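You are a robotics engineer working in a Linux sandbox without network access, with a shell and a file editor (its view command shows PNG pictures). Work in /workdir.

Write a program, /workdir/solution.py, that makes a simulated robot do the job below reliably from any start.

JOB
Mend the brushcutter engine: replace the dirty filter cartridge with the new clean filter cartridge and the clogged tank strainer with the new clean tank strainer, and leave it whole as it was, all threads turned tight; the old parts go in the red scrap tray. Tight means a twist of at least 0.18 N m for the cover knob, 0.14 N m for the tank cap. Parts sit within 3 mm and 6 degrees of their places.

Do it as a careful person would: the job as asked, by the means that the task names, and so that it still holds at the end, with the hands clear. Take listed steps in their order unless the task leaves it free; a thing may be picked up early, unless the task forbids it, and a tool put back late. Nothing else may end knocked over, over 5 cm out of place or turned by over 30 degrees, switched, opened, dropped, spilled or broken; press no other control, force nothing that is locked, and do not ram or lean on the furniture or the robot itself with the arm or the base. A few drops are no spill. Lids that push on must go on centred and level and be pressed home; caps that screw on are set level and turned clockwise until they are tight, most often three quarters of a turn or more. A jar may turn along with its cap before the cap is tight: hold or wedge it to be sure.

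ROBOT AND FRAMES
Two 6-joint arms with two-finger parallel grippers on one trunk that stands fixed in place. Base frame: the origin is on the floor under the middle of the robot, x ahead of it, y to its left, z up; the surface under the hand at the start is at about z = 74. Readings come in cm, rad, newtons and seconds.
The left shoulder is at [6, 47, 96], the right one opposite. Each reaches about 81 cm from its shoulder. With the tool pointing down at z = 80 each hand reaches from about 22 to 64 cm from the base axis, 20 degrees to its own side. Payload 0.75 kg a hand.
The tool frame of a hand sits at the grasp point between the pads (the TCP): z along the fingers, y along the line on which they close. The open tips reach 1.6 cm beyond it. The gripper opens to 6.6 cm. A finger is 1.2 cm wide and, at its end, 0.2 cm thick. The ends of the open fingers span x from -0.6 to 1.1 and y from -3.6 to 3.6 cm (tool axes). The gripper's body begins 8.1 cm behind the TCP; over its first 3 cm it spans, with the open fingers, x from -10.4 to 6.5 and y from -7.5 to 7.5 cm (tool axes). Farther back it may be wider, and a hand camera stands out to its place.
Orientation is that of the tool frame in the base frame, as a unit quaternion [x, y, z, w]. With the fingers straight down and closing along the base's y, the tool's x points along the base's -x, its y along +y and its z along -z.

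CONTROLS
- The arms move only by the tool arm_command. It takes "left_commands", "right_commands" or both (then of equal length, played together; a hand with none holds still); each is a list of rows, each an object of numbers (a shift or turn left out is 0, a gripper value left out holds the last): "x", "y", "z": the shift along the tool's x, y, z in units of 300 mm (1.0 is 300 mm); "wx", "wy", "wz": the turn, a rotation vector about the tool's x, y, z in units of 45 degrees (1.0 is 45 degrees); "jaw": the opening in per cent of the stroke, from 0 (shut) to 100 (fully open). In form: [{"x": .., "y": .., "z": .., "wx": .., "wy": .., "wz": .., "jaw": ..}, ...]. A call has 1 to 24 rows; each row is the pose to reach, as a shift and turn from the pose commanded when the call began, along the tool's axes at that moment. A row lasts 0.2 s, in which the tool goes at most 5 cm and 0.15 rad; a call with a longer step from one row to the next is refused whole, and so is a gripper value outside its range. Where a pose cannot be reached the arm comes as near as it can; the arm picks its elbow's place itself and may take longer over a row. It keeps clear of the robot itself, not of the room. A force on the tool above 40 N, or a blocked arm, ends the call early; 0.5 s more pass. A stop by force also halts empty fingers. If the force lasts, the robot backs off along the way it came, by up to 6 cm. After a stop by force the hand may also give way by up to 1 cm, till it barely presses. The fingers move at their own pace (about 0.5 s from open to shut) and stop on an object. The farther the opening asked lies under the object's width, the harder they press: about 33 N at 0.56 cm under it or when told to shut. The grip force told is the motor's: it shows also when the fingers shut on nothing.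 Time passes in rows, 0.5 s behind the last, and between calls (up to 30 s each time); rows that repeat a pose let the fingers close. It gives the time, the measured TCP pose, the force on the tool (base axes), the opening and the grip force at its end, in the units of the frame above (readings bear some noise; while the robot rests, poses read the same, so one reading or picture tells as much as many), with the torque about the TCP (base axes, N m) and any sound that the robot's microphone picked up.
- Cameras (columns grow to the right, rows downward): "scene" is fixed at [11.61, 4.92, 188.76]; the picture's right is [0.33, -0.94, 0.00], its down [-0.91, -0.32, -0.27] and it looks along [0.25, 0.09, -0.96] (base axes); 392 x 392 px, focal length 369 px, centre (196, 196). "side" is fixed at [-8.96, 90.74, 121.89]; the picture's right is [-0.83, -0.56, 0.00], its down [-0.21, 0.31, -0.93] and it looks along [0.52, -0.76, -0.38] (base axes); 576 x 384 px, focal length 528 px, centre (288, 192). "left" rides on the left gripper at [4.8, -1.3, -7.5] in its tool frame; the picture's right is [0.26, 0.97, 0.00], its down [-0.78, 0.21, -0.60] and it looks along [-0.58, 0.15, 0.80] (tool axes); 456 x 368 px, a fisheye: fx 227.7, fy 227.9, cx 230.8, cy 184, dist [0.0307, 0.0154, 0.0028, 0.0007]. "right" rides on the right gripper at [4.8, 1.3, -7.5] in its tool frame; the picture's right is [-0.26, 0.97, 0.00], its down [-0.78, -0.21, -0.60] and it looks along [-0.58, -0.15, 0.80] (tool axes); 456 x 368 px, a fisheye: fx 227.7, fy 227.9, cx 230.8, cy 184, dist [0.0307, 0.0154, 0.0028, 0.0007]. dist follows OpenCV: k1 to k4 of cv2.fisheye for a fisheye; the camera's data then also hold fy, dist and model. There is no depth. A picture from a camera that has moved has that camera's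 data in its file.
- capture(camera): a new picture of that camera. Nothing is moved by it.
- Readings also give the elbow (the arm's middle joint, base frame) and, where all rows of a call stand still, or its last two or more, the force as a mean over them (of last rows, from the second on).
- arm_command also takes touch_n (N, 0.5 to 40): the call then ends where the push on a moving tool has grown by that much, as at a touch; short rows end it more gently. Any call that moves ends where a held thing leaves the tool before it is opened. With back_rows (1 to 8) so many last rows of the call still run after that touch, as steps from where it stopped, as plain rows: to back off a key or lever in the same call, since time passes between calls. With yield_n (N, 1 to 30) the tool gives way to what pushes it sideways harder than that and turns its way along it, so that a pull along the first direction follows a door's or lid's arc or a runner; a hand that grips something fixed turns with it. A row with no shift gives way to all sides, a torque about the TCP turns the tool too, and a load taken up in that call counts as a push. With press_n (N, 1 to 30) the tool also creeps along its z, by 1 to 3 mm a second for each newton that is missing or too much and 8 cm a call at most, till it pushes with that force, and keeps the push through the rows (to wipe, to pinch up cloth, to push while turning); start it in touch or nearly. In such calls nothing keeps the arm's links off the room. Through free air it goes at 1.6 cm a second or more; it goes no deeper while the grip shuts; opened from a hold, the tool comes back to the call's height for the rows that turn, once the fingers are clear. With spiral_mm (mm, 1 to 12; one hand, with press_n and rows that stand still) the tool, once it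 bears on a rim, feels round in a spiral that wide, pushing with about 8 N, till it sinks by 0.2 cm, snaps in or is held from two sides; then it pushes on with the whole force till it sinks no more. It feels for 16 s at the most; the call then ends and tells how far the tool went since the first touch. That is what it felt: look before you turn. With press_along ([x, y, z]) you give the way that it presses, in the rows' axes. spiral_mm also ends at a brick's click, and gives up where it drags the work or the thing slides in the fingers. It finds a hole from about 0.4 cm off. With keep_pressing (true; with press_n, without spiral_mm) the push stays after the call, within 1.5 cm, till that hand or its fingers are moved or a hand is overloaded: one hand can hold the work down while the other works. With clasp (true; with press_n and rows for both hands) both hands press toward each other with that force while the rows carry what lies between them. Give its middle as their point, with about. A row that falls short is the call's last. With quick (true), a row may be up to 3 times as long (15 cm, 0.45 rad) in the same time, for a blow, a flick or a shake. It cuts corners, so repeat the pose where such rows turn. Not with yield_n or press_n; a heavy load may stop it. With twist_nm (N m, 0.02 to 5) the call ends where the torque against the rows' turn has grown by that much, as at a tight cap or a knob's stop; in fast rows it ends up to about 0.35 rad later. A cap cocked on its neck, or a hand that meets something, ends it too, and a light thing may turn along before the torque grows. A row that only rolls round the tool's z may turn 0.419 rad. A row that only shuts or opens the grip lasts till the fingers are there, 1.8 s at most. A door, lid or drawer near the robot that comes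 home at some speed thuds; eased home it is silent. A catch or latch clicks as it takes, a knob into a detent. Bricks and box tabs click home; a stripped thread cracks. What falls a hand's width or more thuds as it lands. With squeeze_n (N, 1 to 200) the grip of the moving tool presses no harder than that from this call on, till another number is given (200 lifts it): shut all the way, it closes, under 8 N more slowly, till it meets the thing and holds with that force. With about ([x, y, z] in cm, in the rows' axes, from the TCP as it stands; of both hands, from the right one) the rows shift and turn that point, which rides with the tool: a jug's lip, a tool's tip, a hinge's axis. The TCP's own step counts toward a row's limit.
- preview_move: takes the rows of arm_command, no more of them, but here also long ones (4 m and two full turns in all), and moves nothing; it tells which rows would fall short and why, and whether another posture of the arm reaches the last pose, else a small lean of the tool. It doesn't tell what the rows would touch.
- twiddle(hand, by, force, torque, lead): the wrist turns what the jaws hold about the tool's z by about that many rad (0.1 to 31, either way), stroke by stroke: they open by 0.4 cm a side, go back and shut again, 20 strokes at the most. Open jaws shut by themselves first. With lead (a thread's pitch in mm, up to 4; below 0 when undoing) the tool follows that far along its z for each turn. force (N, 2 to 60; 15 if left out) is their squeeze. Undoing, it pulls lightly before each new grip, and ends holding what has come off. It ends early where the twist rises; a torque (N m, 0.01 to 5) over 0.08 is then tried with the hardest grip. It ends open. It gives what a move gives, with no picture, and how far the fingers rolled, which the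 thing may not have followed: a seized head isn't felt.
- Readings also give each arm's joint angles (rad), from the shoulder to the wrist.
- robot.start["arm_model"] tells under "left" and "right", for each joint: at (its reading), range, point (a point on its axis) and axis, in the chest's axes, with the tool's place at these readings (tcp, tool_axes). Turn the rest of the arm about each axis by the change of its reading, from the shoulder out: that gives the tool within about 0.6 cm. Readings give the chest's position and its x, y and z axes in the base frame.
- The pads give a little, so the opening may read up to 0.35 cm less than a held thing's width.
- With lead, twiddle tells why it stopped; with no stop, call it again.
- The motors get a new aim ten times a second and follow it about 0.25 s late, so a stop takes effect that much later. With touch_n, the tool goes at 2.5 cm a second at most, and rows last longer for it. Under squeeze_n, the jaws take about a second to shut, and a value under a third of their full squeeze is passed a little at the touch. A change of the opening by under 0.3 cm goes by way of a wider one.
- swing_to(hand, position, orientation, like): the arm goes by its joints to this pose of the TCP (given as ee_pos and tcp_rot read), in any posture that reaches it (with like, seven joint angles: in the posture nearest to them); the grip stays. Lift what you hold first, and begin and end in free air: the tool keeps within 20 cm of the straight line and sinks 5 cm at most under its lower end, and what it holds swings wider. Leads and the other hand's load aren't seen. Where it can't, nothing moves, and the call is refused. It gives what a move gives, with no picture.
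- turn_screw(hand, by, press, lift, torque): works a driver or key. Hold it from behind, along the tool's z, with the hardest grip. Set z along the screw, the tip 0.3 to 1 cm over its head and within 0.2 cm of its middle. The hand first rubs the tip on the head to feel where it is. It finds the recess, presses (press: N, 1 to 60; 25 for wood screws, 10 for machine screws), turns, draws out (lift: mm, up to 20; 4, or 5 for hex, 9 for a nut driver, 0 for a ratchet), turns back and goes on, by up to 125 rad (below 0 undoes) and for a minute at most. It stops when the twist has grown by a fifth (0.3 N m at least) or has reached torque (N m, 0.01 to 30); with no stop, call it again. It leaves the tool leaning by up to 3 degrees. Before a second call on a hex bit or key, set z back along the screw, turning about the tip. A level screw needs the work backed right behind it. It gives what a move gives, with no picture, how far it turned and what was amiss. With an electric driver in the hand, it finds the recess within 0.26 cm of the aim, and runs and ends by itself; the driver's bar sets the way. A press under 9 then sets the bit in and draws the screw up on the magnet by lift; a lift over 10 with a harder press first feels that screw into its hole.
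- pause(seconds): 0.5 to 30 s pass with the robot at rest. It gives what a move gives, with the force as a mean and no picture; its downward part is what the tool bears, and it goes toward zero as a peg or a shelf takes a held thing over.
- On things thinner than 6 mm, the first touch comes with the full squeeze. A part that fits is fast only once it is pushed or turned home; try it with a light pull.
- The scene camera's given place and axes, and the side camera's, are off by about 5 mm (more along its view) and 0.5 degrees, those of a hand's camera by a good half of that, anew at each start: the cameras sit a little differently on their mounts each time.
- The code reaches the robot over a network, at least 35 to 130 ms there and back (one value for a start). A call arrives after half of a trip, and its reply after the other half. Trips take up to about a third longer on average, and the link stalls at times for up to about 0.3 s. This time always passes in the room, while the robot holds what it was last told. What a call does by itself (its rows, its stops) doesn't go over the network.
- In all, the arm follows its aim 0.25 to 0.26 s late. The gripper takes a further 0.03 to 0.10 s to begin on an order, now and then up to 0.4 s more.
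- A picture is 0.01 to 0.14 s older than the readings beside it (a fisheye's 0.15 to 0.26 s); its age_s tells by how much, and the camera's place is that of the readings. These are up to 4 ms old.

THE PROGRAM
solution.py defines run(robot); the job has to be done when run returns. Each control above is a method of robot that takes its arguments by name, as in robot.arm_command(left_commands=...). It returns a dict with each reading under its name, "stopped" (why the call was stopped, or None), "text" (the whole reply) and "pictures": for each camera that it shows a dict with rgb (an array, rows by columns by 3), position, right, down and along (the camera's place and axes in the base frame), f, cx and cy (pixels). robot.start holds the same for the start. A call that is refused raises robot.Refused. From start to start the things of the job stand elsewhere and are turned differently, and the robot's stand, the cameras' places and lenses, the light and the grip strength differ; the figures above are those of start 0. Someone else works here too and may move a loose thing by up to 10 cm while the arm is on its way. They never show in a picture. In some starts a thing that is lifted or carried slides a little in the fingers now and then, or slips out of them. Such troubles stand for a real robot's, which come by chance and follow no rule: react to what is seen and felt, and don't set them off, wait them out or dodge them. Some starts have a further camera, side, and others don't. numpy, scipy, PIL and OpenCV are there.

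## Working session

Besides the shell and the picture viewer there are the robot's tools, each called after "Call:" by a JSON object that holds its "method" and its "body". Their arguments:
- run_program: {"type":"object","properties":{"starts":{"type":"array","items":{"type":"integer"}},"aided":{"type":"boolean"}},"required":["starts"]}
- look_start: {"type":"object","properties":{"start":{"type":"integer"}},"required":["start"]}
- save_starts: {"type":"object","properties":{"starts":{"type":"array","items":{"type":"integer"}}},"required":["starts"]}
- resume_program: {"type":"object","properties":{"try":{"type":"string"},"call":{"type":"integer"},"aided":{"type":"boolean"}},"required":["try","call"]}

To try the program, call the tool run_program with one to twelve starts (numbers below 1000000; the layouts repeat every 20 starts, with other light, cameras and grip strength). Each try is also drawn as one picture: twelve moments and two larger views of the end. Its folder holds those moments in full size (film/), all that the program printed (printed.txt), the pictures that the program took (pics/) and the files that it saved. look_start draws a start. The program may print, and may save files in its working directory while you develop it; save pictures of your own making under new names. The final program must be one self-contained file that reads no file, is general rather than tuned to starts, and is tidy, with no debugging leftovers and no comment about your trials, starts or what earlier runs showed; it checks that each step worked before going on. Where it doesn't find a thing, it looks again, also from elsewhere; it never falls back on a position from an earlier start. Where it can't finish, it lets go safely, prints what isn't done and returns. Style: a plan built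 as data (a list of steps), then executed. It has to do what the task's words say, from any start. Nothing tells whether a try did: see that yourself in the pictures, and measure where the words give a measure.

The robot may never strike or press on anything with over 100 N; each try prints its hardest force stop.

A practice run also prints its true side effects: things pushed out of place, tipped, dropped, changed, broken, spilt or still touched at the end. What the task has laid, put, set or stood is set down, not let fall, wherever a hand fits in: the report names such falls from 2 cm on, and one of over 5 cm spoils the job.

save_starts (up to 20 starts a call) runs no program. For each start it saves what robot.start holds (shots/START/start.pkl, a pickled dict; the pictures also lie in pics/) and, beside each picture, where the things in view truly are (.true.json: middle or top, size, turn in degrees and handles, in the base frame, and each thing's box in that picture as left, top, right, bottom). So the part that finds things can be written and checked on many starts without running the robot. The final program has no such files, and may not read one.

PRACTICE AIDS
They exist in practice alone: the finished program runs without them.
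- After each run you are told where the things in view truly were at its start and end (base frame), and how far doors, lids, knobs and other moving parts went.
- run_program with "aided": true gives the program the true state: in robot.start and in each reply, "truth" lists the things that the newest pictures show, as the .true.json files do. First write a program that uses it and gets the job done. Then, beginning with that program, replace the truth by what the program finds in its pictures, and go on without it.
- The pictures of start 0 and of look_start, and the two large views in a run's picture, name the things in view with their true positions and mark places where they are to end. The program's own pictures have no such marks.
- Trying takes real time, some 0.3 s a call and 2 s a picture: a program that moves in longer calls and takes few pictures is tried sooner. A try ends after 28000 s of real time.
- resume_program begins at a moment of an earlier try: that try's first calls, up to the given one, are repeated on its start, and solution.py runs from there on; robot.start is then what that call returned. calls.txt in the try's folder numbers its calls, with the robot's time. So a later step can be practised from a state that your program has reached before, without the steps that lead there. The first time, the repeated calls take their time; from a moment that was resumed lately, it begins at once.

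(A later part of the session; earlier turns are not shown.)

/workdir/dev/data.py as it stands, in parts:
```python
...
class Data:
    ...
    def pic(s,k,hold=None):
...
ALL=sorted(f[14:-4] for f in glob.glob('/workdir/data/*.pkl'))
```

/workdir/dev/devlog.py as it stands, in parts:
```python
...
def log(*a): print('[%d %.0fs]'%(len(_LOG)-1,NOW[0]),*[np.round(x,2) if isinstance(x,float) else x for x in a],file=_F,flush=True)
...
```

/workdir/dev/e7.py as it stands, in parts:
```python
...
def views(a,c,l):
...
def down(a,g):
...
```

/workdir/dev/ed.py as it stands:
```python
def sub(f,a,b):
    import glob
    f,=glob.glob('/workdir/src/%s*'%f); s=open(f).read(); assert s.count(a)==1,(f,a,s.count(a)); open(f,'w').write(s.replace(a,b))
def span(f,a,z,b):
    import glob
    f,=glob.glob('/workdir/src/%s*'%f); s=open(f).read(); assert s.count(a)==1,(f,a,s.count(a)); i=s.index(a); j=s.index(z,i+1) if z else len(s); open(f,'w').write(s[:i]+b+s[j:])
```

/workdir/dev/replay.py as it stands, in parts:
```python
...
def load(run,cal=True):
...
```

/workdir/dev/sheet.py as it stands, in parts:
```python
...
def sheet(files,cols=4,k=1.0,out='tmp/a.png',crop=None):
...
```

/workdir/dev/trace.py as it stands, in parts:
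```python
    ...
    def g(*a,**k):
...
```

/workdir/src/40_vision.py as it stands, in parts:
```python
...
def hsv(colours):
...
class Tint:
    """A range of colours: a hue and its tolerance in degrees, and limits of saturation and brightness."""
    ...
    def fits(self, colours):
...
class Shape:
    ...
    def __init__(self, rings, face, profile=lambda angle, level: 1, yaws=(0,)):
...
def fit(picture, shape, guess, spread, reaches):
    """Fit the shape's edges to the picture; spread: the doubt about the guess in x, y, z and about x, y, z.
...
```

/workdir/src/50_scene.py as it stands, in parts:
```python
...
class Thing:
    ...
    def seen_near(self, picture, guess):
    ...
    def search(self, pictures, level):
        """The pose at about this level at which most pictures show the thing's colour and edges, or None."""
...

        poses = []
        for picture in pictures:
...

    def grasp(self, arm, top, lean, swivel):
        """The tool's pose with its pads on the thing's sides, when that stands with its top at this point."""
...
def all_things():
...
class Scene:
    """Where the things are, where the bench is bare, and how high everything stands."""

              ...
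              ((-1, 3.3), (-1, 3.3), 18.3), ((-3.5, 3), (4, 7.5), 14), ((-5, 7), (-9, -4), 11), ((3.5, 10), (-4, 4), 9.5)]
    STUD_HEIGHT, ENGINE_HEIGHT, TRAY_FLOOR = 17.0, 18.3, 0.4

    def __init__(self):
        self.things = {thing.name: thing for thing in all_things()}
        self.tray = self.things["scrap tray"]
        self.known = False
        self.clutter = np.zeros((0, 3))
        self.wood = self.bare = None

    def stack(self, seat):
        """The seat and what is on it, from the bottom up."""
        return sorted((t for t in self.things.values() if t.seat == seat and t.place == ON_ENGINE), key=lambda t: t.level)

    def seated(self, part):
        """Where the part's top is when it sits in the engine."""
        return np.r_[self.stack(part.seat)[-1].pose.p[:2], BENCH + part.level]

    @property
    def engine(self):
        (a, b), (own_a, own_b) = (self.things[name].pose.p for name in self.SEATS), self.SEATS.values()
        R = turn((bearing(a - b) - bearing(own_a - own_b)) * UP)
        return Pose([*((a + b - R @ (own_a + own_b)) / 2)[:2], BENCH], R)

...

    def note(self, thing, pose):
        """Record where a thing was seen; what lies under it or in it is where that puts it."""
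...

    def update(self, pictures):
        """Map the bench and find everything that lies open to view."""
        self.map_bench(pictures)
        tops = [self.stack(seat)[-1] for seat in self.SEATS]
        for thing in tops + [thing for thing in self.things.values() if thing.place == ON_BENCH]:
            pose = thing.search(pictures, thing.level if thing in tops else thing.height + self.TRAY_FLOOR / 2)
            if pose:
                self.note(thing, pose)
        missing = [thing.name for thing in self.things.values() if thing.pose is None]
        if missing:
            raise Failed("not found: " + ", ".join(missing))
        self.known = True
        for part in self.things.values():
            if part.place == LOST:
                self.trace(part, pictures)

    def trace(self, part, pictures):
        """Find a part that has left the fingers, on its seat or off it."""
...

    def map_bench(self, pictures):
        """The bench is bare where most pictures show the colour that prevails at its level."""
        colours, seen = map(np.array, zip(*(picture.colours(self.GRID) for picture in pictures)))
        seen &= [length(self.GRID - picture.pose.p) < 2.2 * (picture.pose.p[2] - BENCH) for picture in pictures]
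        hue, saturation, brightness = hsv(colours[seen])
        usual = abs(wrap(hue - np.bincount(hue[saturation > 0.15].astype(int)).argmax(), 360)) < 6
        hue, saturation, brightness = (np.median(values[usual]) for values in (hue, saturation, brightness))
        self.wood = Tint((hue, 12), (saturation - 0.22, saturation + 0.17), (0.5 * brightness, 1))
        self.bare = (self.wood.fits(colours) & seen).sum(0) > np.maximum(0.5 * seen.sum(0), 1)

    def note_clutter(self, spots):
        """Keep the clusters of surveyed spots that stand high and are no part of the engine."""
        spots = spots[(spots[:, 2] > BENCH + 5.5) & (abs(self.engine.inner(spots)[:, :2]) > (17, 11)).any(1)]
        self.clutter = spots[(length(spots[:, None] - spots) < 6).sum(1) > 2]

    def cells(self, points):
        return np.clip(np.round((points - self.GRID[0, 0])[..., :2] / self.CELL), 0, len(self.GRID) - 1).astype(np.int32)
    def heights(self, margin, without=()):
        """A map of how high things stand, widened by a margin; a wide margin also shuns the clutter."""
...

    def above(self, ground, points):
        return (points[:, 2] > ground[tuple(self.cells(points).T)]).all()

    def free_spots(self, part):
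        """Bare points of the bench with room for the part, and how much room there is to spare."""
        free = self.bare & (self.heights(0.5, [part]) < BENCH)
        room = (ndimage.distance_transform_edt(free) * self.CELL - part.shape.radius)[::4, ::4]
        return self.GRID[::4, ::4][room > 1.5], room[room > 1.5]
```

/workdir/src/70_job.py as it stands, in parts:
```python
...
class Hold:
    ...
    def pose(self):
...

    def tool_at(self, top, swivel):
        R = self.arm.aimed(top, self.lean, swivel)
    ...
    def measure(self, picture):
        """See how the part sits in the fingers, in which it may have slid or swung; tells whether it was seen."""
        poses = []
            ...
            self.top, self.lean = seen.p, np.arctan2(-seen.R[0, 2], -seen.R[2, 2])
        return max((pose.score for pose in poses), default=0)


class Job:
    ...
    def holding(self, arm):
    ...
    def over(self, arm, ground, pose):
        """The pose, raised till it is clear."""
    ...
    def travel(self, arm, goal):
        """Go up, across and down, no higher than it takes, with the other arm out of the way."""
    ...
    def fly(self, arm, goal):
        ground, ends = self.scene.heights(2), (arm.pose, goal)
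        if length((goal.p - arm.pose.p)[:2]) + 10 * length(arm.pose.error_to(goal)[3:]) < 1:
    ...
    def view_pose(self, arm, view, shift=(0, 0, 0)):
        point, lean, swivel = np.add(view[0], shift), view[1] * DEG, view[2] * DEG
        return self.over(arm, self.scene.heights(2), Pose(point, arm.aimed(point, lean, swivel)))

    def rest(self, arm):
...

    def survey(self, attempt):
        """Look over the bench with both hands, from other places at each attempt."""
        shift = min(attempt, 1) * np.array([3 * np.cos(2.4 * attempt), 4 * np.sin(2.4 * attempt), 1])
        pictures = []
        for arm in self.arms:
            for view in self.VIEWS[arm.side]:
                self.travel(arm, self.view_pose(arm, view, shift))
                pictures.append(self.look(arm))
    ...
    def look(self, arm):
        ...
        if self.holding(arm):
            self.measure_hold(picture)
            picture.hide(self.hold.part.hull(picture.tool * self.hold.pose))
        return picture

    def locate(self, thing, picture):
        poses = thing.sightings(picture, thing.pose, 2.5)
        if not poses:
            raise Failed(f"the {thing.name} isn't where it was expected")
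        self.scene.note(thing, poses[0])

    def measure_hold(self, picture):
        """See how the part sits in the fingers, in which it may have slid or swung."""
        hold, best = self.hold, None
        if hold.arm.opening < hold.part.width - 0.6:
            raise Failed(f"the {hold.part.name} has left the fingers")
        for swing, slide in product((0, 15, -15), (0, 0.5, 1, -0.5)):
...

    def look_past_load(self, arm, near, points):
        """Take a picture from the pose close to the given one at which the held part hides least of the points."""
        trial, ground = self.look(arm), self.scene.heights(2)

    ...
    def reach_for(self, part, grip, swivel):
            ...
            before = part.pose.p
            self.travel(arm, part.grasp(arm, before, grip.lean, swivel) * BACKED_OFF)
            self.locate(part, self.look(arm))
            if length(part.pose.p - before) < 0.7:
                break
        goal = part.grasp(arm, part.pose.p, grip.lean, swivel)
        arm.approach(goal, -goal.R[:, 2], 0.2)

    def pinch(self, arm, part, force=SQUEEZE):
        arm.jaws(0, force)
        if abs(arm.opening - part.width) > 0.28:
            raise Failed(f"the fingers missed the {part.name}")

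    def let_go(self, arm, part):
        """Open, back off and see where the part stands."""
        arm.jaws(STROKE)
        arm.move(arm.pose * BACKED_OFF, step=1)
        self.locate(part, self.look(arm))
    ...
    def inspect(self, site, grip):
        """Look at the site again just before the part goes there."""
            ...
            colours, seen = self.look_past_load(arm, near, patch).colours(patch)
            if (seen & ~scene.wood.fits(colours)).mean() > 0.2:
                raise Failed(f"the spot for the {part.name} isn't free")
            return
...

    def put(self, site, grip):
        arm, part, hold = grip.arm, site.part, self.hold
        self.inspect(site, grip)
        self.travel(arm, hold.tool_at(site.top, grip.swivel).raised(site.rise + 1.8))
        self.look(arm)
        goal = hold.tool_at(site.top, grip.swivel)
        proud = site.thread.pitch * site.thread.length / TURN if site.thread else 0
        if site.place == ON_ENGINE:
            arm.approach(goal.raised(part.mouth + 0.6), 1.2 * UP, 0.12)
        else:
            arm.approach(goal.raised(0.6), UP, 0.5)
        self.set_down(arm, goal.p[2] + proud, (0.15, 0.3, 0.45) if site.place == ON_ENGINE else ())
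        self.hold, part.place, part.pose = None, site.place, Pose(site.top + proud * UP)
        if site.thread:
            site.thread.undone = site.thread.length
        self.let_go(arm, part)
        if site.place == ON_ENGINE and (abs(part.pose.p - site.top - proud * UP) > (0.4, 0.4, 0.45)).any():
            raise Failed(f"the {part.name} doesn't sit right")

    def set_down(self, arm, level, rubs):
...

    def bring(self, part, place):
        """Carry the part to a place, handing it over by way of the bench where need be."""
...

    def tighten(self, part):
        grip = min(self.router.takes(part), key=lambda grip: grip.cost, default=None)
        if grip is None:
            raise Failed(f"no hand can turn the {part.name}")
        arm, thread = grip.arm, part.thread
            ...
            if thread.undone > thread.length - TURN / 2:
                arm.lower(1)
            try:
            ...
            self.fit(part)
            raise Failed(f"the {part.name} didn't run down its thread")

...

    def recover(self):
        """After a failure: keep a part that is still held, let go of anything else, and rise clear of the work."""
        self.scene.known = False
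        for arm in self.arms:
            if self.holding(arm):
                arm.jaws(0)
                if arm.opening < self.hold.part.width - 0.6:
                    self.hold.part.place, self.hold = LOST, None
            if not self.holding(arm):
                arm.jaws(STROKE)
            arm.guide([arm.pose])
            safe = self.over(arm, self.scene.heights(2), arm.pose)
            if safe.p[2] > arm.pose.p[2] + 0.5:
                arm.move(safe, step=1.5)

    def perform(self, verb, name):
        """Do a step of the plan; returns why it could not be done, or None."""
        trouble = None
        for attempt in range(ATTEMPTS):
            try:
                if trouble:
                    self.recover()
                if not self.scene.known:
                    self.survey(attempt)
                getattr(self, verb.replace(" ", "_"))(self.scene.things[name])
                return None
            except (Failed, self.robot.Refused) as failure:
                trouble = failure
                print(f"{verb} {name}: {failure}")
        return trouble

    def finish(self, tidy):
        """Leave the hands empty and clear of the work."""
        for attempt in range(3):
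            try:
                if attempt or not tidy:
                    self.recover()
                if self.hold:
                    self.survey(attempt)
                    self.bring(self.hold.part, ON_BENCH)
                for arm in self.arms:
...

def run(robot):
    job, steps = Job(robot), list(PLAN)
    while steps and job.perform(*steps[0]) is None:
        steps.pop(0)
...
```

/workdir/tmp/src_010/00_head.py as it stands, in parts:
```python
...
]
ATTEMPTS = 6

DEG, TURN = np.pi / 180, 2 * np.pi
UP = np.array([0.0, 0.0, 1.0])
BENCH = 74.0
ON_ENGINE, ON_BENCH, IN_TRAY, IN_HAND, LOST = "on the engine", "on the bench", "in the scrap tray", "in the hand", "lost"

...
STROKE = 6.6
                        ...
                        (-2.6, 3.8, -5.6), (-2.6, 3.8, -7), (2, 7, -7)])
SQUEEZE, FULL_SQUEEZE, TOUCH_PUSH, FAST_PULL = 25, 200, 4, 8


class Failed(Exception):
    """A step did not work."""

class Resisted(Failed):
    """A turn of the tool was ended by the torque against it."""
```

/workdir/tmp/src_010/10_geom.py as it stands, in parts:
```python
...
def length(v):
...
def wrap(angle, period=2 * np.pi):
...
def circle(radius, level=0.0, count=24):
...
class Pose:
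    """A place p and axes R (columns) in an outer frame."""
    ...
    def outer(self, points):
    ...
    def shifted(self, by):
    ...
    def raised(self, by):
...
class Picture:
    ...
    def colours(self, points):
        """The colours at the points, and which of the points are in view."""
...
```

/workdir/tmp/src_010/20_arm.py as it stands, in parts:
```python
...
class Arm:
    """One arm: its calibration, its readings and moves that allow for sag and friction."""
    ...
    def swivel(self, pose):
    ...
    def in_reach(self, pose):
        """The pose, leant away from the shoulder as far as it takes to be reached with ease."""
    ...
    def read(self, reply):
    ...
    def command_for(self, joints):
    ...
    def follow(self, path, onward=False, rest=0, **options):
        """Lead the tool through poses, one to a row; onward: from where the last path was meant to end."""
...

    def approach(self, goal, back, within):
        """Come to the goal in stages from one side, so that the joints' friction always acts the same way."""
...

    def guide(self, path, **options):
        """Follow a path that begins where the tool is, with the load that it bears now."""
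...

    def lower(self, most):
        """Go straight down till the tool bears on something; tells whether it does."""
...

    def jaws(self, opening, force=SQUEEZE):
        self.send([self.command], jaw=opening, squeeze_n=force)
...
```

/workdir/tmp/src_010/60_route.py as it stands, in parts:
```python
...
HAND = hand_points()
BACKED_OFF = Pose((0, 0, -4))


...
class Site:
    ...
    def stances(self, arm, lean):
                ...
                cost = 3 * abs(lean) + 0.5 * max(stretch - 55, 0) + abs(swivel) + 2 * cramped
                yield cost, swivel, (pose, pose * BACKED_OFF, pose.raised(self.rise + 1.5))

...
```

```bash
cd /workdir && cat dev/replay.py dev/sheet.py dev/bench2.py; grep -h "leg.*on the bench" runs/010_start1*/dev.txt | awk '{$1="";$2="";print}' | sed 's/on the bench//' | sort | uniq | cut -c1-90 | head -70
```

```text
import sys,pickle,glob,types
import numpy as np
np.set_printoptions(precision=2,suppress=True,linewidth=170)
exec(''.join(open(f).read() for f in sorted(glob.glob('/workdir/src/*.py'))))
def load(run,cal=True):
    L=pickle.load(open(run+'/log.pkl','rb')); keep=pickle.load(open(run+'/keep.pkl','rb'))
    r=SimpleNamespace(start=L[0][2]); arms={h:Arm(r,h) for h in('left','right')}; pics=[]; truth={}
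    if cal:
        for h in arms:
            if h+'_mount' in keep: arms[h].seen_mount=Pose(*keep[h+'_mount'])
            arms[h].calibrate(keep[h])
    for k,(n,kw,o) in enumerate(L):
        if 'left_ee_pos' in o:
            for a in arms.values(): a.read(o)
        for t in o.get('truth',[]): truth[t['name']]=t
        for c,p in o['pictures'].items():
            v=Picture(p,arms.get(c)); v.k=k; v.cam=c; v.truth=dict(truth); pics.append(v)
    return SimpleNamespace(L=L,arms=arms,pics=pics,hand=[p for p in pics if p.arm],truth=truth,keep=keep,at={p.k:p for p in pics})
import sys,glob,cv2,numpy as np,os
def sheet(files,cols=4,k=1.0,out='tmp/a.png',crop=None):
    ims=[]
    for f in files:
        im=cv2.imread(f) if isinstance(f,str) else f
        if crop: im=im[crop[1]:crop[3],crop[0]:crop[2]]
        im=cv2.resize(im,None,fx=k,fy=k,interpolation=cv2.INTER_CUBIC if k>1 else cv2.INTER_AREA)
        if isinstance(f,str): cv2.putText(im,os.path.basename(f)[:-4],(5,15),0,0.5,(0,255,255),1)
        ims.append(im)
    H=max(i.shape[0] for i in ims); W=max(i.shape[1] for i in ims)
    cols=min(cols,len(ims)); rows=-(-len(ims)//cols); S=np.zeros((rows*H,cols*W,3),np.uint8)
    for n,i in enumerate(ims): S[n//cols*H:n//cols*H+i.shape[0],n%cols*W:n%cols*W+i.shape[1]]=i
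    cv2.imwrite(out,S)
if __name__=='__main__':
    sheet(sys.argv[3:],int(sys.argv[1]),float(sys.argv[2]))
import sys,time,re; sys.path.insert(0,'/workdir/dev')
from data import *
from multiprocessing import Pool
src=open('dev/mkdata.py').read(); exec(src[src.index('TN='):src.index('vec=')])
def job(n):
    d=Data(n); out=[]; S={}; done=set()
    for l in open('runs/%s/dev.txt'%n):
        if m:=re.match(r'\[(\d+) .*  at (\w+ \w+) (.*?) \[',l): S.setdefault(int(m[1]),{})[m[2]]=m[3]
    for k,pl in S.items():
        ks=[q for q in d.pics if q<=k][-15:]; ps=None
        for name,place in pl.items():
            t=TH[name]
            if not any(a in name for a in NAMES) or place in(IN_HAND,LOST) or (name,place) in done or place==ON_ENGINE and any(TH[o].seat==t.seat and TH[o].level>t.level and pl[o]==ON_ENGINE for o in pl): continue
            done.add((name,place)); ps=ps or [d.pic(q) for q in ks]; tp=top(ps[-1].truth,name)[0]; c=time.process_time()
            po=t.search(ps,t.level if place==ON_ENGINE else t.height+.2); out.append(dict(id='%s:%d'%(n[-3:],k),key=(name,place),err=po and po.p-tp,cpu=time.process_time()-c,n=getattr(po,'n',0)))
    g=[it['off'] for it in d.items if it['kind']=='saw'][0]
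    for o in out: o['rel']=None if o['err'] is None else o['err']-g
    return out
NAMES=sys.argv[1].split(',') if len(sys.argv)>1 else ['']
if __name__=='__main__':
    O=sum(Pool(2).map(job,[a for a in ALL if len(sys.argv)<3 or a.startswith(sys.argv[2])]),[])
    for key in sorted({o['key'] for o in O}):
        G=[o for o in O if o['key']==key]; F=[o for o in G if o['rel'] is not None]
        if not F: print(key,'none of',len(G)); continue
        E=np.array([o['rel'] for o in F]); w=F[length(E).argmax()]
        print('%-16s %-17s'%key,len(G),'bias',E.mean(0),'sd',E.std(0),'worst %s %.2f'%(w['id'],length(w['rel'])),'cpu %.1f'%np.mean([o['cpu'] for o in G]),sorted(o['n'] for o in F)[:4],[o['id'] for o in G if o['rel'] is None] or '')
  leg clean cartridge left lean 0 sw 0+-0 -> -110+-0  [31. 1. 77.4]
  leg clean cartridge left lean 15 sw -10+-0 -> 80+-0  [35. -1. 77.4]
  leg clean cartridge left lean 15 sw -30+-0 -> 90+-0  [29. -3. 77.4]
  leg clean cartridge left lean 15 sw 0+-0 -> 50+-0  [31. -1. 77.4]
  leg clean cartridge left lean 15 sw 0+-0 -> 60+-0  [31. -1. 77.4]
  leg clean cartridge left lean 20 sw 10+-0 -> 70+-0  [31. 3. 77.4]
  leg clogged strainer left lean 0 sw 0+-0 -> -20+-0  [23. -5. 78.2]
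  leg clogged strainer left lean 10 sw -20+-0 -> 10+-0  [31. -3. 78.2]
  leg clogged strainer left lean 10 sw -20+-0 -> 50+-0  [31. 1. 78.2]
  leg clogged strainer left lean 10 sw -30+-0 -> 0+-0  [33. -5. 78.2]
  leg clogged strainer left lean 10 sw 0+-0 -> 10+-0  [31. -1. 78.2]
  leg clogged strainer left lean 10 sw 0+-0 -> 50+-0  [31. -3. 78.2]
  leg clogged strainer left lean 20 sw 0+-0 -> 70+-0  [29. -1. 78.2]
  leg clogged strainer left lean 25 sw -10+-0 -> 30+-0  [33. -9. 78.2]
  leg clogged strainer left lean 30 sw 0+-0 -> 20+-0  [ 29. -15. 78.2]
  leg cover knob left lean 20 sw 0+-40 -> 0+-0  [47. 61. 75.8]
  leg cover knob left lean 35 sw 0+-40 -> -10+-0  [37. 27. 75.8]
  leg cover knob left lean 35 sw 0+-40 -> 10+-0  [41. 55. 75.8]
  leg cover knob right lean 0 sw -0+-140 -> 0+-0  [ 29. -21. 75.8]
  leg cover knob right lean 10 sw 0+-80 -> 0+-0  [ 59. -35. 75.8]
  leg cover knob right lean 15 sw 0+-50 -> -20+-0  [ 31. -21. 75.8]
  leg cover knob right lean 20 sw -0+-60 -> 0+-0  [ 59. -39. 75.8]
  leg cover knob right lean 25 sw 0+-40 -> 0+-0  [ 55. -37. 75.8]
  leg cover knob right lean 25 sw 0+-40 -> 0+-0  [ 57. -29. 75.8]
  leg cover knob right lean 25 sw 0+-50 -> -30+-0  [ 31. -21. 75.8]
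  leg cover knob right lean 30 sw 0+-40 -> 0+-0  [ 61. -37. 75.8]
  leg cover knob right lean 30 sw 0+-50 -> -20+-0  [ 31. -19. 75.8]
  leg filter cover right lean 10 sw 0+-0 -> 0+-0  [ 27. -17. 80.1]
  leg filter cover right lean 10 sw 0+-0 -> 0+-0  [ 63. -39. 80.1]
  leg filter cover right lean 15 sw 0+-0 -> 0+-0  [ 61. -29. 80.1]
  leg filter cover right lean 15 sw 0+-0 -> 0+-0  [ 63. -39. 80.1]
  leg filter cover right lean 20 sw 0+-0 -> -20+-0  [ 33. -31. 80.1]
  leg filter cover right lean 25 sw 0+-0 -> -20+-0  [ 43. -43. 80.1]
  leg filter cover right lean 25 sw 0+-0 -> 0+-0  [ 61. -31. 80.1]
  leg filter cover right lean 25 sw 0+-0 -> 0+-0  [ 63. -39. 80.1]
  leg filter cover right lean 25 sw 0+-0 -> 0+-0  [ 65. -39. 80.1]
  leg filter cover right lean 25 sw 0+-0 -> 0+-0  [33. -9. 80.1]
  leg filter cover right lean 30 sw 0+-0 -> -30+-0  [ 37. -29. 80.1]
  leg filter cover right lean 40 sw 0+-0 -> -10+-0  [ 39. -27. 80.1]
  leg tank cap left lean 0 sw -0+-140 -> 0+-0  [37. 65. 77.]
  leg tank cap left lean 0 sw -0+-140 -> 0+-0  [41. 55. 77.]
  leg tank cap left lean 0 sw -0+-140 -> 0+-0  [41. 59. 77.]
  leg tank cap left lean 0 sw -0+-140 -> 0+-0  [45. 59. 77.]
```

```bash
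cd /workdir && cat > dev/maps.py <<'E'
"""Top view of the bench from the first survey, with the bare map and the things."""
import sys; sys.path.insert(0,'/workdir/dev')
from data import *
def scene_of(d):
    ps=[d.pic(k) for k in d.pics if k<=d.keep['nsurvey']][-15:]; s=Scene(); s.map_bench(ps)
    for n,(p,R) in d.keep['things'].items(): s.things[n].pose=Pose(p,R)
    s.known=True; s.clutter=d.keep['clutter']; return s,ps
def top_view(s,ps):
    C,S=map(np.array,zip(*(p.colours(s.GRID) for p in ps))); W=S/np.array([length(s.GRID-p.pose.p)/(p.pose.p[2]-74) for p in ps])**14
    return np.uint8((C*W[...,None]).sum(0)/(W.sum(0)[...,None]+1e-30))
if __name__=='__main__':
    ims=[]
    for n in [a for a in ALL if a.startswith(sys.argv[1])][:12]:
        d=Data(n); s,ps=scene_of(d); im=cv2.resize(top_view(s,ps)[...,::-1],None,fx=2,fy=2)
        cs,_=cv2.findContours(cv2.resize(np.uint8(s.bare),None,fx=2,fy=2),cv2.RETR_LIST,cv2.CHAIN_APPROX_NONE); cv2.drawContours(im,cs,-1,(255,255,0),1)
        arms=list(d.arms.values()); r=Router(s,arms)
        for name,A,col in(('filter cover',arms[1:],(0,0,255)),('tank cap',arms[:1],(255,0,0)),('clean cartridge',arms,(0,255,0))):
            for q in islice(r.spots(s.things[name],set(A)),8): cv2.circle(im,tuple(int(v) for v in s.cells(q.top)[::-1]*2),2,col,-1)
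        for c in s.clutter: cv2.circle(im,tuple(int(v) for v in s.cells(c)[::-1]*2),1,(255,0,255),-1)
        im=im[100:400][::-1,::-1].copy(); cv2.putText(im,n[-3:],(3,14),0,.5,(0,255,255)); ims.append(im)
    sheet(ims,3)
E
python dev/maps.py 010
```

```text
(no output)
```

View /workdir/tmp/a.png

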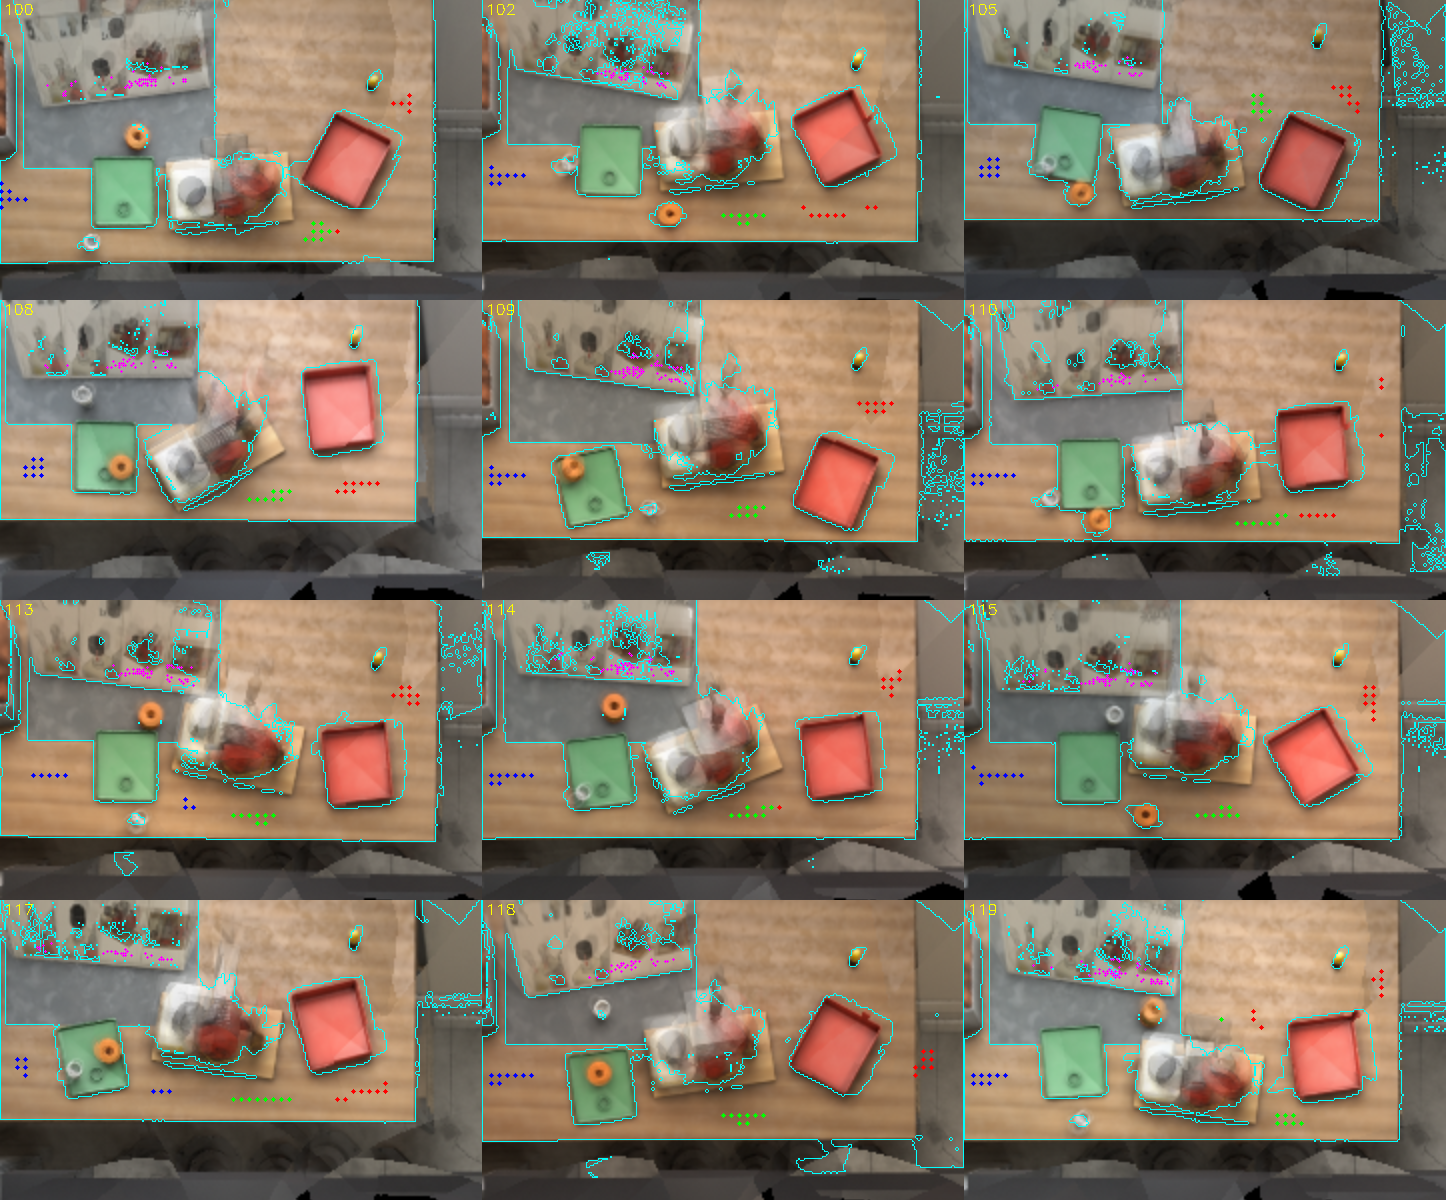

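```bash
cd /workdir && grep -c "lower False" runs/010_start1*/dev.txt | tr '\n' ' '; cat > tmp/q.py <<'E'
import sys; sys.path.insert(0,'/workdir/dev')
from replay import *
for run in sorted(glob.glob('runs/010_*')):
    L=pickle.load(open(run+'/log.pkl','rb')); arms={h:Arm(SimpleNamespace(start=L[0][2]),h) for h in('left','right')}; c=0
    for k,(n,kw,o) in enumerate(L):
        t=o.get('text','')
        if 'out of reach' in t or 'body' in t:
            c+=1
            if c>4: continue
            h='left' if 'left_commands' in kw else 'right'; a=arms[h]; a.read(o); P=a.pose.outer(HAND)
            print(run[-3:],k,h,a.pose.p,'sw %.0f'%(a.swivel(a.pose)/DEG),'z',a.pose.R[:,2],'minx',P[P[:,0].argmin()],o[h+'_elbow'],[l[:260] for l in t.split('\n') if 'reach' in l or 'body' in l][:1] if c<2 else '')
    print(run,c)
E
python tmp/q.py
```

```text
runs/010_start100/dev.txt:0 runs/010_start102/dev.txt:0 runs/010_start105/dev.txt:0 runs/010_start108/dev.txt:0 runs/010_start109/dev.txt:0 runs/010_start110/dev.txt:0 runs/010_start113/dev.txt:0 runs/010_start114/dev.txt:0 runs/010_start115/dev.txt:0 runs/010_start117/dev.txt:0 runs/010_start118/dev.txt:0 runs/010_start119/dev.txt:0 100 600 right [23.33 -4.64 80.87] sw 23 z [ 0.05  0.   -1.  ] minx [15.11  5.63 91.57] [13.46, -27.36, 118.15] ["right hand out of reach, approached as far as the arm can: row 3 (row 3: the arm would meet the robot's body; short by 0.7 cm and 0.0 rad)"]
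100 601 right [23.32 -4.65 80.84] sw 23 z [ 0.05  0.   -1.  ] minx [15.1   5.62 91.54] [13.46, -27.36, 118.15] 
100 602 right [23.31 -4.66 80.82] sw 23 z [ 0.05  0.   -1.  ] minx [15.09  5.62 91.51] [13.46, -27.36, 118.15] 
100 603 right [23.33 -4.68 80.84] sw 23 z [ 0.05  0.   -1.  ] minx [15.11  5.61 91.53] [13.46, -27.36, 118.15] 
runs/010_start100 54
runs/010_start102 0
runs/010_start105 0
runs/010_start108 0
runs/010_start109 0
runs/010_start110 0
runs/010_start113 0
runs/010_start114 0
runs/010_start115 0
runs/010_start117 0
runs/010_start118 0
runs/010_start119 0
```

```bash
cd /workdir && cat > tmp/q.py <<'E'
import sys; sys.path.insert(0,'/workdir/dev')
from maps import *
for n in [a for a in ALL]:
    d=Data(n); s,ps=scene_of(d); C,S=map(np.array,zip(*(p.colours(s.GRID) for p in ps))); S&=[length(s.GRID-p.pose.p)<2.2*(p.pose.p[2]-74) for p in ps]
    G=s.GRID; ty=s.tray.pose.p[1]; floor=(G[...,1]<ty-27)&(G[...,0]>28)&(G[...,0]<66); wood=ndimage.binary_erosion(s.bare&(s.heights(.5)<74),iterations=3)&(G[...,1]>ty-16)&(G[...,0]<66)&(G[...,0]>24)
    h,sa,v=hsv(C); g=length(ndimage.gaussian_gradient_magnitude(C,1,axes=(1,2)))/length(C).clip(1)
    R=np.array([p.cam=='r' for p in ps])[:,None,None]
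    f=lambda x,m:np.percentile(x[m&S],[5,50,95]) if (m&S).any() else None
    rows=(G[:,0,0]>32)&(G[:,0,0]<60); cols=(G[0,:,1]<ty-17)&(G[0,:,1]>ty-28); gm=np.ma.median(np.ma.array(g,mask=~S)[:,rows][:,:,cols],0).filled(0).max(1)
    print(n[-3:],'L',f(sa,wood&~R),'R',f(sa,wood&R),f(v,wood&R),'floor',f(sa,floor&R),f(v,floor&R),'g',np.percentile(g[wood&S],[90,99])*100,'edge',np.percentile(gm,[5,50])*100)
E
python tmp/q.py; python -c "import scipy; print(scipy.__version__)"
```

```text
100 L [0.1  0.36 0.42] R [0.28 0.35 0.43] [0.58 0.72 0.81] floor [0.06 0.08 0.11] [0.31 0.42 0.48] g [ 5.04 10.96] edge [ 6.41 10.31]
102 L [0.25 0.45 0.49] R [0.33 0.42 0.47] [0.56 0.67 0.8 ] floor [0.11 0.13 0.17] [0.3  0.39 0.45] g [ 4.83 12.6 ] edge [5.5 8.8]
105 L [0.07 0.34 0.4 ] R [0.24 0.33 0.44] [0.45 0.6  0.7 ] floor [0.08 0.11 0.2 ] [0.25 0.34 0.4 ] g [ 5.97 16.87] edge [6.92 9.98]
108 L [0.27 0.37 0.42] R [0.24 0.34 0.4 ] [0.61 0.78 0.89] floor [0.02 0.04 0.09] [0.35 0.45 0.55] g [ 5.29 12.49] edge [ 6.89 10.71]
109 L [0.21 0.47 0.58] R [0.34 0.45 0.51] [0.55 0.7  0.84] floor [0.18 0.2  0.24] [0.33 0.42 0.49] g [ 6.51 17.29] edge [ 6.34 12.11]
110 L [0.17 0.42 0.47] R [0.24 0.42 0.49] [0.52 0.69 0.84] floor [0.16 0.18 0.25] [0.3  0.4  0.47] g [ 5.11 11.05] edge [ 7.1  11.77]
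113 L [0.13 0.47 0.51] R [0.31 0.42 0.48] [0.56 0.69 0.82] floor [0.12 0.14 0.18] [0.33 0.43 0.47] g [ 5.49 14.  ] edge [ 5.81 10.63]
114 L [0.15 0.43 0.49] R [0.35 0.44 0.49] [0.53 0.69 0.83] floor [0.16 0.17 0.22] [0.37 0.48 0.56] g [ 5.95 16.54] edge [5.27 8.48]
115 L [0.05 0.41 0.46] R [0.33 0.42 0.48] [0.59 0.73 0.88] floor [0.14 0.17 0.23] [0.37 0.49 0.59] g [ 5.06 13.25] edge [4.56 7.79]
117 L [0.31 0.41 0.45] R [0.31 0.41 0.46] [0.56 0.68 0.79] floor [0.12 0.14 0.21] [0.33 0.42 0.51] g [ 5.02 11.99] edge [ 7.27 12.83]
118 L [0.21 0.47 0.52] R [0.35 0.45 0.5 ] [0.49 0.61 0.73] floor [0.19 0.21 0.28] [0.35 0.46 0.52] g [ 5.34 15.25] edge [3.1  6.94]
119 L [0.14 0.39 0.44] R [0.21 0.37 0.45] [0.57 0.76 0.92] floor [0.12 0.14 0.2 ] [0.33 0.44 0.55] g [ 5.28 12.85] edge [5.36 8.74]
1.16.1
```

```bash
cd /workdir && cat > tmp/e.py <<'E'
import sys; sys.path.insert(0,'/workdir/dev')
from ed import *
# head
sub('00','ATTEMPTS = 6','ATTEMPTS = 8')
sub('00','''class Resisted(Failed):''','''class Missed(Failed):
    """Only the aim was off; everything is still where it was seen."""


class Resisted(Failed):''')
# arm
span('20','    def approach(self','    def guide(','''    def approach(self, goal, within):
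        """Come down to the goal in stages, so that the joints' friction always acts the same way."""
        for _ in range(3):
            for height in (1.2, 0.5, 0):
                self.move(goal.raised(height), step=1, rest=2)
            miss = length((goal.p - self.pose.p) * (1, 1, 0.5))
            if miss < within:
                return
        if miss > 0.6:
            raise Failed(f"the {self.side} hand doesn't get to its place")

''')
span('20','    def lower(self','    def jaws(','''    def lower(self, goal, rubs=()):
        """Go down till the tool bears on something; tells whether that is at the goal.

        Where it is held up above the goal, it rubs round in spirals of these radii to find the way in.
        """
        touch, rubs = np.clip(self.force[2], 1.5, 3.5) + TOUCH_PUSH, list(rubs)
        self.command, self.meant = self.command_for(self.joints), self.joints
        height = self.pose.p[2] - goal.p[2]
        while height > -1.3:
            height -= SINK
            self.follow([goal.raised(height)], onward=True)
            if self.force[2] > touch:
                miss = self.pose.p - goal.p
                if miss[2] < 0.45 or not rubs:
                    return max(miss[2], length(miss[:2])) < 0.45
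                height, angles = miss[2] - SINK, np.linspace(0, 2 * TURN, 24)
                spiral = rubs.pop(0) * np.sin(angles / 4) * np.exp(1j * angles)
                self.follow([goal.shifted([at.real, at.imag, height]) for at in spiral], onward=True)
        return False

''')
sub('00','SQUEEZE, FULL_SQUEEZE, TOUCH_PUSH, FAST_PULL = 25, 200, 4, 8','SQUEEZE, FULL_SQUEEZE, TOUCH_PUSH, FAST_PULL = 25, 200, 4, 8\n\n# How far over its grasp a hand looks at a part, and by what steps it feels its way down.\nLOOK_OVER, SINK = 4.0, 0.35')
# scene
span('50','    def __init__(self):\n        self.things','    def seated(','''    def __init__(self):
        self.things = {thing.name: thing for thing in all_things()}
        self.tray = self.things["scrap tray"]
        self.known = False
        self.clutter, self.shunned = [], []
        self.wood, self.bare = {}, None

    def at(self, place):
        return [thing for thing in self.things.values() if thing.place == place]

    def stack(self, seat):
        """The seat and what is on it, from the bottom up."""
        return sorted((thing for thing in self.at(ON_ENGINE) if thing.seat == seat), key=lambda thing: thing.level)

''')
span('50','    def update(self','    def trace(','''    def update(self, pictures):
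        """Map the bench and find everything that lies open to view."""
        self.map_bench(pictures)
        for part in self.at(LOST):
            self.trace(part, pictures)
        tops = [] if self.at(LOST) else [self.stack(seat)[-1] for seat in self.SEATS]
        for thing in tops + self.at(ON_BENCH):
            pose = thing.search(pictures, thing.level if thing in tops else thing.height + self.TRAY_FLOOR / 2)
            if pose:
                self.note(thing, pose)
        missing = [thing.name for thing in self.things.values() if thing.pose is None]
        if missing:
            raise Failed("not found: " + ", ".join(missing))
        self.known = True

''')
span('50','    def map_bench(self','    def note_clutter(','''    def map_bench(self, pictures):
        """The bench is bare where most pictures show the colour that prevails at its level for their camera."""
        votes = 0
        for arm in {picture.arm for picture in pictures}:
            own = [picture for picture in pictures if picture.arm is arm]
            colours, seen = map(np.array, zip(*(picture.colours(self.GRID) for picture in own)))
            seen &= [length(self.GRID - picture.pose.p) < 2.2 * (picture.pose.p[2] - BENCH) for picture in own]
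            hue, saturation, brightness = hsv(colours[seen])
            coloured = saturation > 0.25
            usual = coloured & (abs(wrap(hue - np.bincount(hue[coloured].astype(int)).argmax(), 360)) < 6)
            hue, saturation, brightness = (np.median(values[usual]) for values in (hue, saturation, brightness))
            self.wood[arm] = Tint((hue, 12), (saturation - 0.14, saturation + 0.17), (0.5 * brightness, 1))
            votes += (seen * np.where(self.wood[arm].fits(colours), 1, -1)).sum(0)
        self.bare = votes > 0

''')
sub('50','''        free = self.bare & (self.heights(0.5, [part]) < BENCH)
''','''        free = self.bare & (self.heights(0.5, [part]) < BENCH) & (self.GRID[..., 0] > self.ROBOT_FRONT)
        for point in self.shunned:
            free &= length((self.GRID - point)[..., :2]) > 1
''')
sub('50','STUD_HEIGHT, ENGINE_HEIGHT, TRAY_FLOOR = 17.0, 18.3, 0.4','STUD_HEIGHT, ENGINE_HEIGHT, TRAY_FLOOR = 17.0, 18.3, 0.4\n    ROBOT_FRONT = 22.0  # nearer than this, a hand at the bench would meet the robot\'s body')
sub('50','''    def above(self''','''    def skyline(self):
        """What a travelling hand stays over: the things that are known, and any small ones that lie about."""
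        return np.maximum(self.heights(2), BENCH + 4)

    def above(self''')
# route
sub('60','BACKED_OFF = Pose((0, 0, -4))\n','')
sub('60','(pose, pose * BACKED_OFF, pose.raised(self.rise + 1.5))','(pose, pose.raised(self.rise + 1.5))')
# job
span('70','''        """See how the part sits in the fingers, in which it may have slid or swung; tells''','        poses = []','''        """See how the part sits in the fingers, in which it may have slid or swung."""
        if self.empty:
            raise Failed(f"the {self.part.name} has left the fingers")
''')
sub('70','        return max((pose.score for pose in poses), default=0)\n','')
sub('70','    def tool_at(','''    @property
    def empty(self):
        return self.arm.opening < self.part.width - 0.6

    def tool_at(''')
sub('70','ground, ends = self.scene.heights(2)','ground, ends = self.scene.skyline()')
sub('70','return self.over(arm, self.scene.heights(2), Pose(','return self.over(arm, self.scene.skyline(), Pose(')
sub('70','self.look(arm), self.scene.heights(2)','self.look(arm), self.scene.skyline()')
sub('70','safe = self.over(arm, self.scene.heights(2)','safe = self.over(arm, self.scene.skyline()')
sub('70','''            for view in self.VIEWS[arm.side]:
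''','''            for view in self.views(arm):
''')
sub('70','''    def survey(self''','''    def views(self, arm):
        """The arm's usual views, after some round the place on its side where a part was lost."""
        places = [part.pose.p for part in self.scene.at(LOST) if abs(part.pose.p[1] - arm.shoulder[1]) < 52]
        return [((x + dx - 4, y + dy, z), 0, 0) for x, y, _ in places for dx, dy, z in circle(5, 96, 3)] + self.VIEWS[arm.side]

    def survey(self''')
sub('70','            self.measure_hold(picture)\n','            self.hold.measure(picture)\n')
span('70','    def locate(','    def look_past_load(','''    def locate(self, thing, picture):
        pose = thing.seen_near(picture, thing.pose)
        if not pose:
            thing.place = LOST if thing.width else thing.place
            raise Failed(f"the {thing.name} isn't where it was expected")
        self.scene.note(thing, pose)

''')
sub('70','part.grasp(arm, before, grip.lean, swivel) * BACKED_OFF)','arm.in_reach(part.grasp(arm, before, grip.lean, swivel).raised(LOOK_OVER)))')
sub('70','''        goal = part.grasp(arm, part.pose.p, grip.lean, swivel)
        arm.approach(goal, -goal.R[:, 2], 0.2)

''','''        arm.approach(part.grasp(arm, part.pose.p, grip.lean, swivel), 0.2)

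''')
sub('70','arm.approach(goal, -goal.R[:, 2], 0.2)','arm.approach(goal, 0.2)')
sub('70','raise Failed(f"the fingers missed','raise Missed(f"the fingers missed')
sub('70','arm.move(arm.pose * BACKED_OFF, step=1)','arm.move(arm.pose.raised(1.5), arm.in_reach(arm.pose.raised(LOOK_OVER)), step=1)')
sub('70','''            if (seen & ~scene.wood.fits(colours)).mean() > 0.2:
''','''            if (seen & ~scene.wood[arm].fits(colours)).mean() > 0.2:
                scene.shunned.append(site.top)
''')
span('70','    def put(self','    def bring(','''    def put(self, site, grip):
        arm, part, hold, seat = grip.arm, site.part, self.hold, site.place == ON_ENGINE
        self.inspect(site, grip)
        self.travel(arm, hold.tool_at(site.top, grip.swivel).raised(site.rise + 1.5))
        self.look(arm)
        goal = hold.tool_at(site.top, grip.swivel)
        proud = site.thread.pitch * site.thread.length / TURN if site.thread else 0
        arm.approach(goal.raised(0.6 + part.mouth * seat), 0.12 if seat else 0.4)
        if not arm.lower(goal.raised(proud), (0.15, 0.2, 0.3) if seat else ()):
            arm.move(goal.raised(site.rise + 1.5), step=0.8)
            raise Missed(f"the {part.name} doesn't go down")
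        self.hold, part.place, part.pose = None, site.place, Pose(site.top + proud * UP)
        if site.thread:
            site.thread.undone = site.thread.length
        self.let_go(arm, part)
        if seat and (abs(part.pose.p - site.top - proud * UP) > (0.4, 0.4, 0.45)).any():
            raise Missed(f"the {part.name} doesn't sit right")

''')
sub('70','''        if part.place == LOST:
            raise Failed(f"the {part.name} is lost")
''','')
sub('70','''        self.locate(part, self.look(arm))
        goal = part.grasp(arm, part.pose.p, grip.lean, swivel)
        if length''','''        self.scene.note(part, part.seen_near(self.look(arm), part.pose) or part.pose)
        goal = part.grasp(arm, part.pose.p, grip.lean, swivel)
        if length''')
sub('70','''    def tighten(self, part):
''','''    def tighten(self, part):
        if part.place != ON_ENGINE:
            self.fit(part)
''')
sub('70','arm.lower(1)','arm.lower(arm.pose)')
sub('70','''raise Failed(f"the {part.name} didn't run down''','''raise Missed(f"the {part.name} didn't run down''')
span('70','    def recover(self','def run(','''    def recover(self):
        """After a failure: keep a part that is still held, let go of anything else, and rise clear of the work."""
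        for arm in self.arms:
            if self.holding(arm):
                arm.jaws(0)
                if self.hold.empty:
                    part = self.hold.part
                    self.hold, part.place, part.pose = None, LOST, Pose(arm.pose.p)
            if not self.holding(arm):
                arm.jaws(STROKE)
            arm.guide([arm.pose])
            safe = self.over(arm, self.scene.skyline(), arm.pose)
            if safe.p[2] > arm.pose.p[2] + 0.5:
                arm.move(safe, step=1.5)

    def perform(self, verb, name):
        """Do a step of the plan; tells whether it worked."""
        scene = self.scene
        for attempt in range(ATTEMPTS):
            try:
                if attempt:
                    self.recover()
                if scene.at(LOST) or not scene.known:
                    self.survey(attempt)
                for part in scene.at(LOST):
                    raise Failed(f"the {part.name} is lost")
                getattr(self, verb.replace(" ", "_"))(scene.things[name])
                return True
            except (Failed, self.robot.Refused) as failure:
                scene.known &= isinstance(failure, Missed)
                print(f"{verb} {name}: {failure}")
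        return False

    def finish(self, tidy):
        """Leave the hands empty and clear of the work."""
        for attempt in range(3):
            try:
                if attempt or not tidy:
                    self.recover()
                if self.hold:
                    self.survey(attempt)
                    self.bring(self.hold.part, ON_BENCH)
                for arm in self.arms:
                    self.rest(arm)
                return
            except (Failed, self.robot.Refused) as failure:
                print(f"clearing the hands: {failure}")


''')
sub('70','job.perform(*steps[0]) is None','job.perform(*steps[0])')
sub('70','''        pictures = []
        for arm in self.arms:
            for view''','''        self.scene.known, pictures = False, []
        for arm in self.arms:
            for view''')
E
python tmp/e.py && python dev/maps.py 010 && cat dev/bench.py
```

```text
import sys,time; sys.path.insert(0,'/workdir/dev')
from data import *
from multiprocessing import Pool
def job(n):
    d=Data(n); rng=np.random.default_rng(0); out=[]; cnt={}; prev=None
    for it in d.items:
        t=TH[it['name']]
        if not any(a in t.name for a in NAMES) or it['true'] is None: continue
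        if it['kind']=='hold':
            if 'h' not in MODE: continue
            p=d.pic(it['k']); h=Hold(p.arm,t,it['hold'][2]+rng.normal()*.03,it['hold'][1]+rng.normal(size=3)*(.2,.03,.2)); c=time.process_time(); sc=h.measure(p); po=p.tool*h.pose if sc else None; fp=0
        else:
            if 's' not in MODE or it['true'][2]>5: continue
            cnt[t.name]=cnt.get(t.name,0)+1
            if cnt[t.name]>8 and cnt[t.name]%4 and it['kind']=='saw': continue
            p=d.pic(it['k'],it['hold']); g=d.guess(it)
            if p.colours(g.outer(t.shape.points))[1].mean()<.3: continue
            c=time.process_time(); po=t.seen_near(p,g.shifted(rng.normal(size=3)*(.3,.3,.15))); sc=po.score if po else 0
            a=rng.uniform(0,7); f=t.seen_near(p,g.shifted((t.shape.radius+4)*np.array([np.cos(a),np.sin(a),0]))) if 'f' in MODE else None; fp=f.score if f else 0
        tp=it['true'][0]; where='seat' if tp[2]>82 and length((tp-d.keep['things'][t.seat][0])[:2])<4 else 'else' if t.seat else 'else'
        r=unit((tp-p.arm.shoulder)*(1,1,0)); B=np.array([r,np.cross(UP,r),UP])
        out.append(dict(id=p.k,run=n,arm=p.cam,name=t.name,seat=t.seat,held=it['kind']=='hold',where=where,score=sc,fp=fp,err=B@(po.p-tp) if po else None,off=B@it['off'],dt=(po.tilt/DEG-it['true'][2]) if po else 0,cpu=time.process_time()-c))
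    for o in out:
        same=[q['err'] for q in out if q['err'] is not None and q['where']=='seat' and (q['arm'],q['seat'])==(o['arm'],o['seat']) and not q['held']]
        o['rel']=None if o['err'] is None else o['err']-(np.median(same,0) if o['where']=='seat' and len(same)>2 else o['off'])
    return out
MODE=sys.argv[1]; NAMES=sys.argv[2].split(',') if len(sys.argv)>2 else ['']
if __name__=='__main__':
    O=sum(Pool(2).map(job,[a for a in ALL if len(sys.argv)<4 or a.startswith(sys.argv[3])]),[]); pickle.dump(O,open('tmp/bench.pkl','wb'))
    for key in sorted({(o['held'],o['name'],o['where']) for o in O}):
        G=[o for o in O if (o['held'],o['name'],o['where'])==key]; F=[o for o in G if o['rel'] is not None]
        if not F: print(key,'none of',len(G)); continue
        E=np.array([o['rel'] for o in F]); S=[o['score'] for o in F]; w=F[length(E[:,:2]).argmax()]
        print('H' if key[0] else ' ','%-16s'%key[1],key[2],'%3d'%len(G),'bias',E.mean(0),'sd',E.std(0),'worst %s %.2f'%(w['id'],length(w['rel'][:2])),'score %.2f/%.2f'%(min(S),np.median(S)),*(['dtilt %.1f/%.1f'%(np.std([o['dt'] for o in F]),max(abs(o['dt']) for o in F))] if key[0] else []),'cpu %.1f'%np.mean([o['cpu'] for o in G]),[o['id'] for o in G if o['rel'] is None][:5] or '',[(o['id'],round(float(o['fp']),2)) for o in G if o['fp']][:4] or '')
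```

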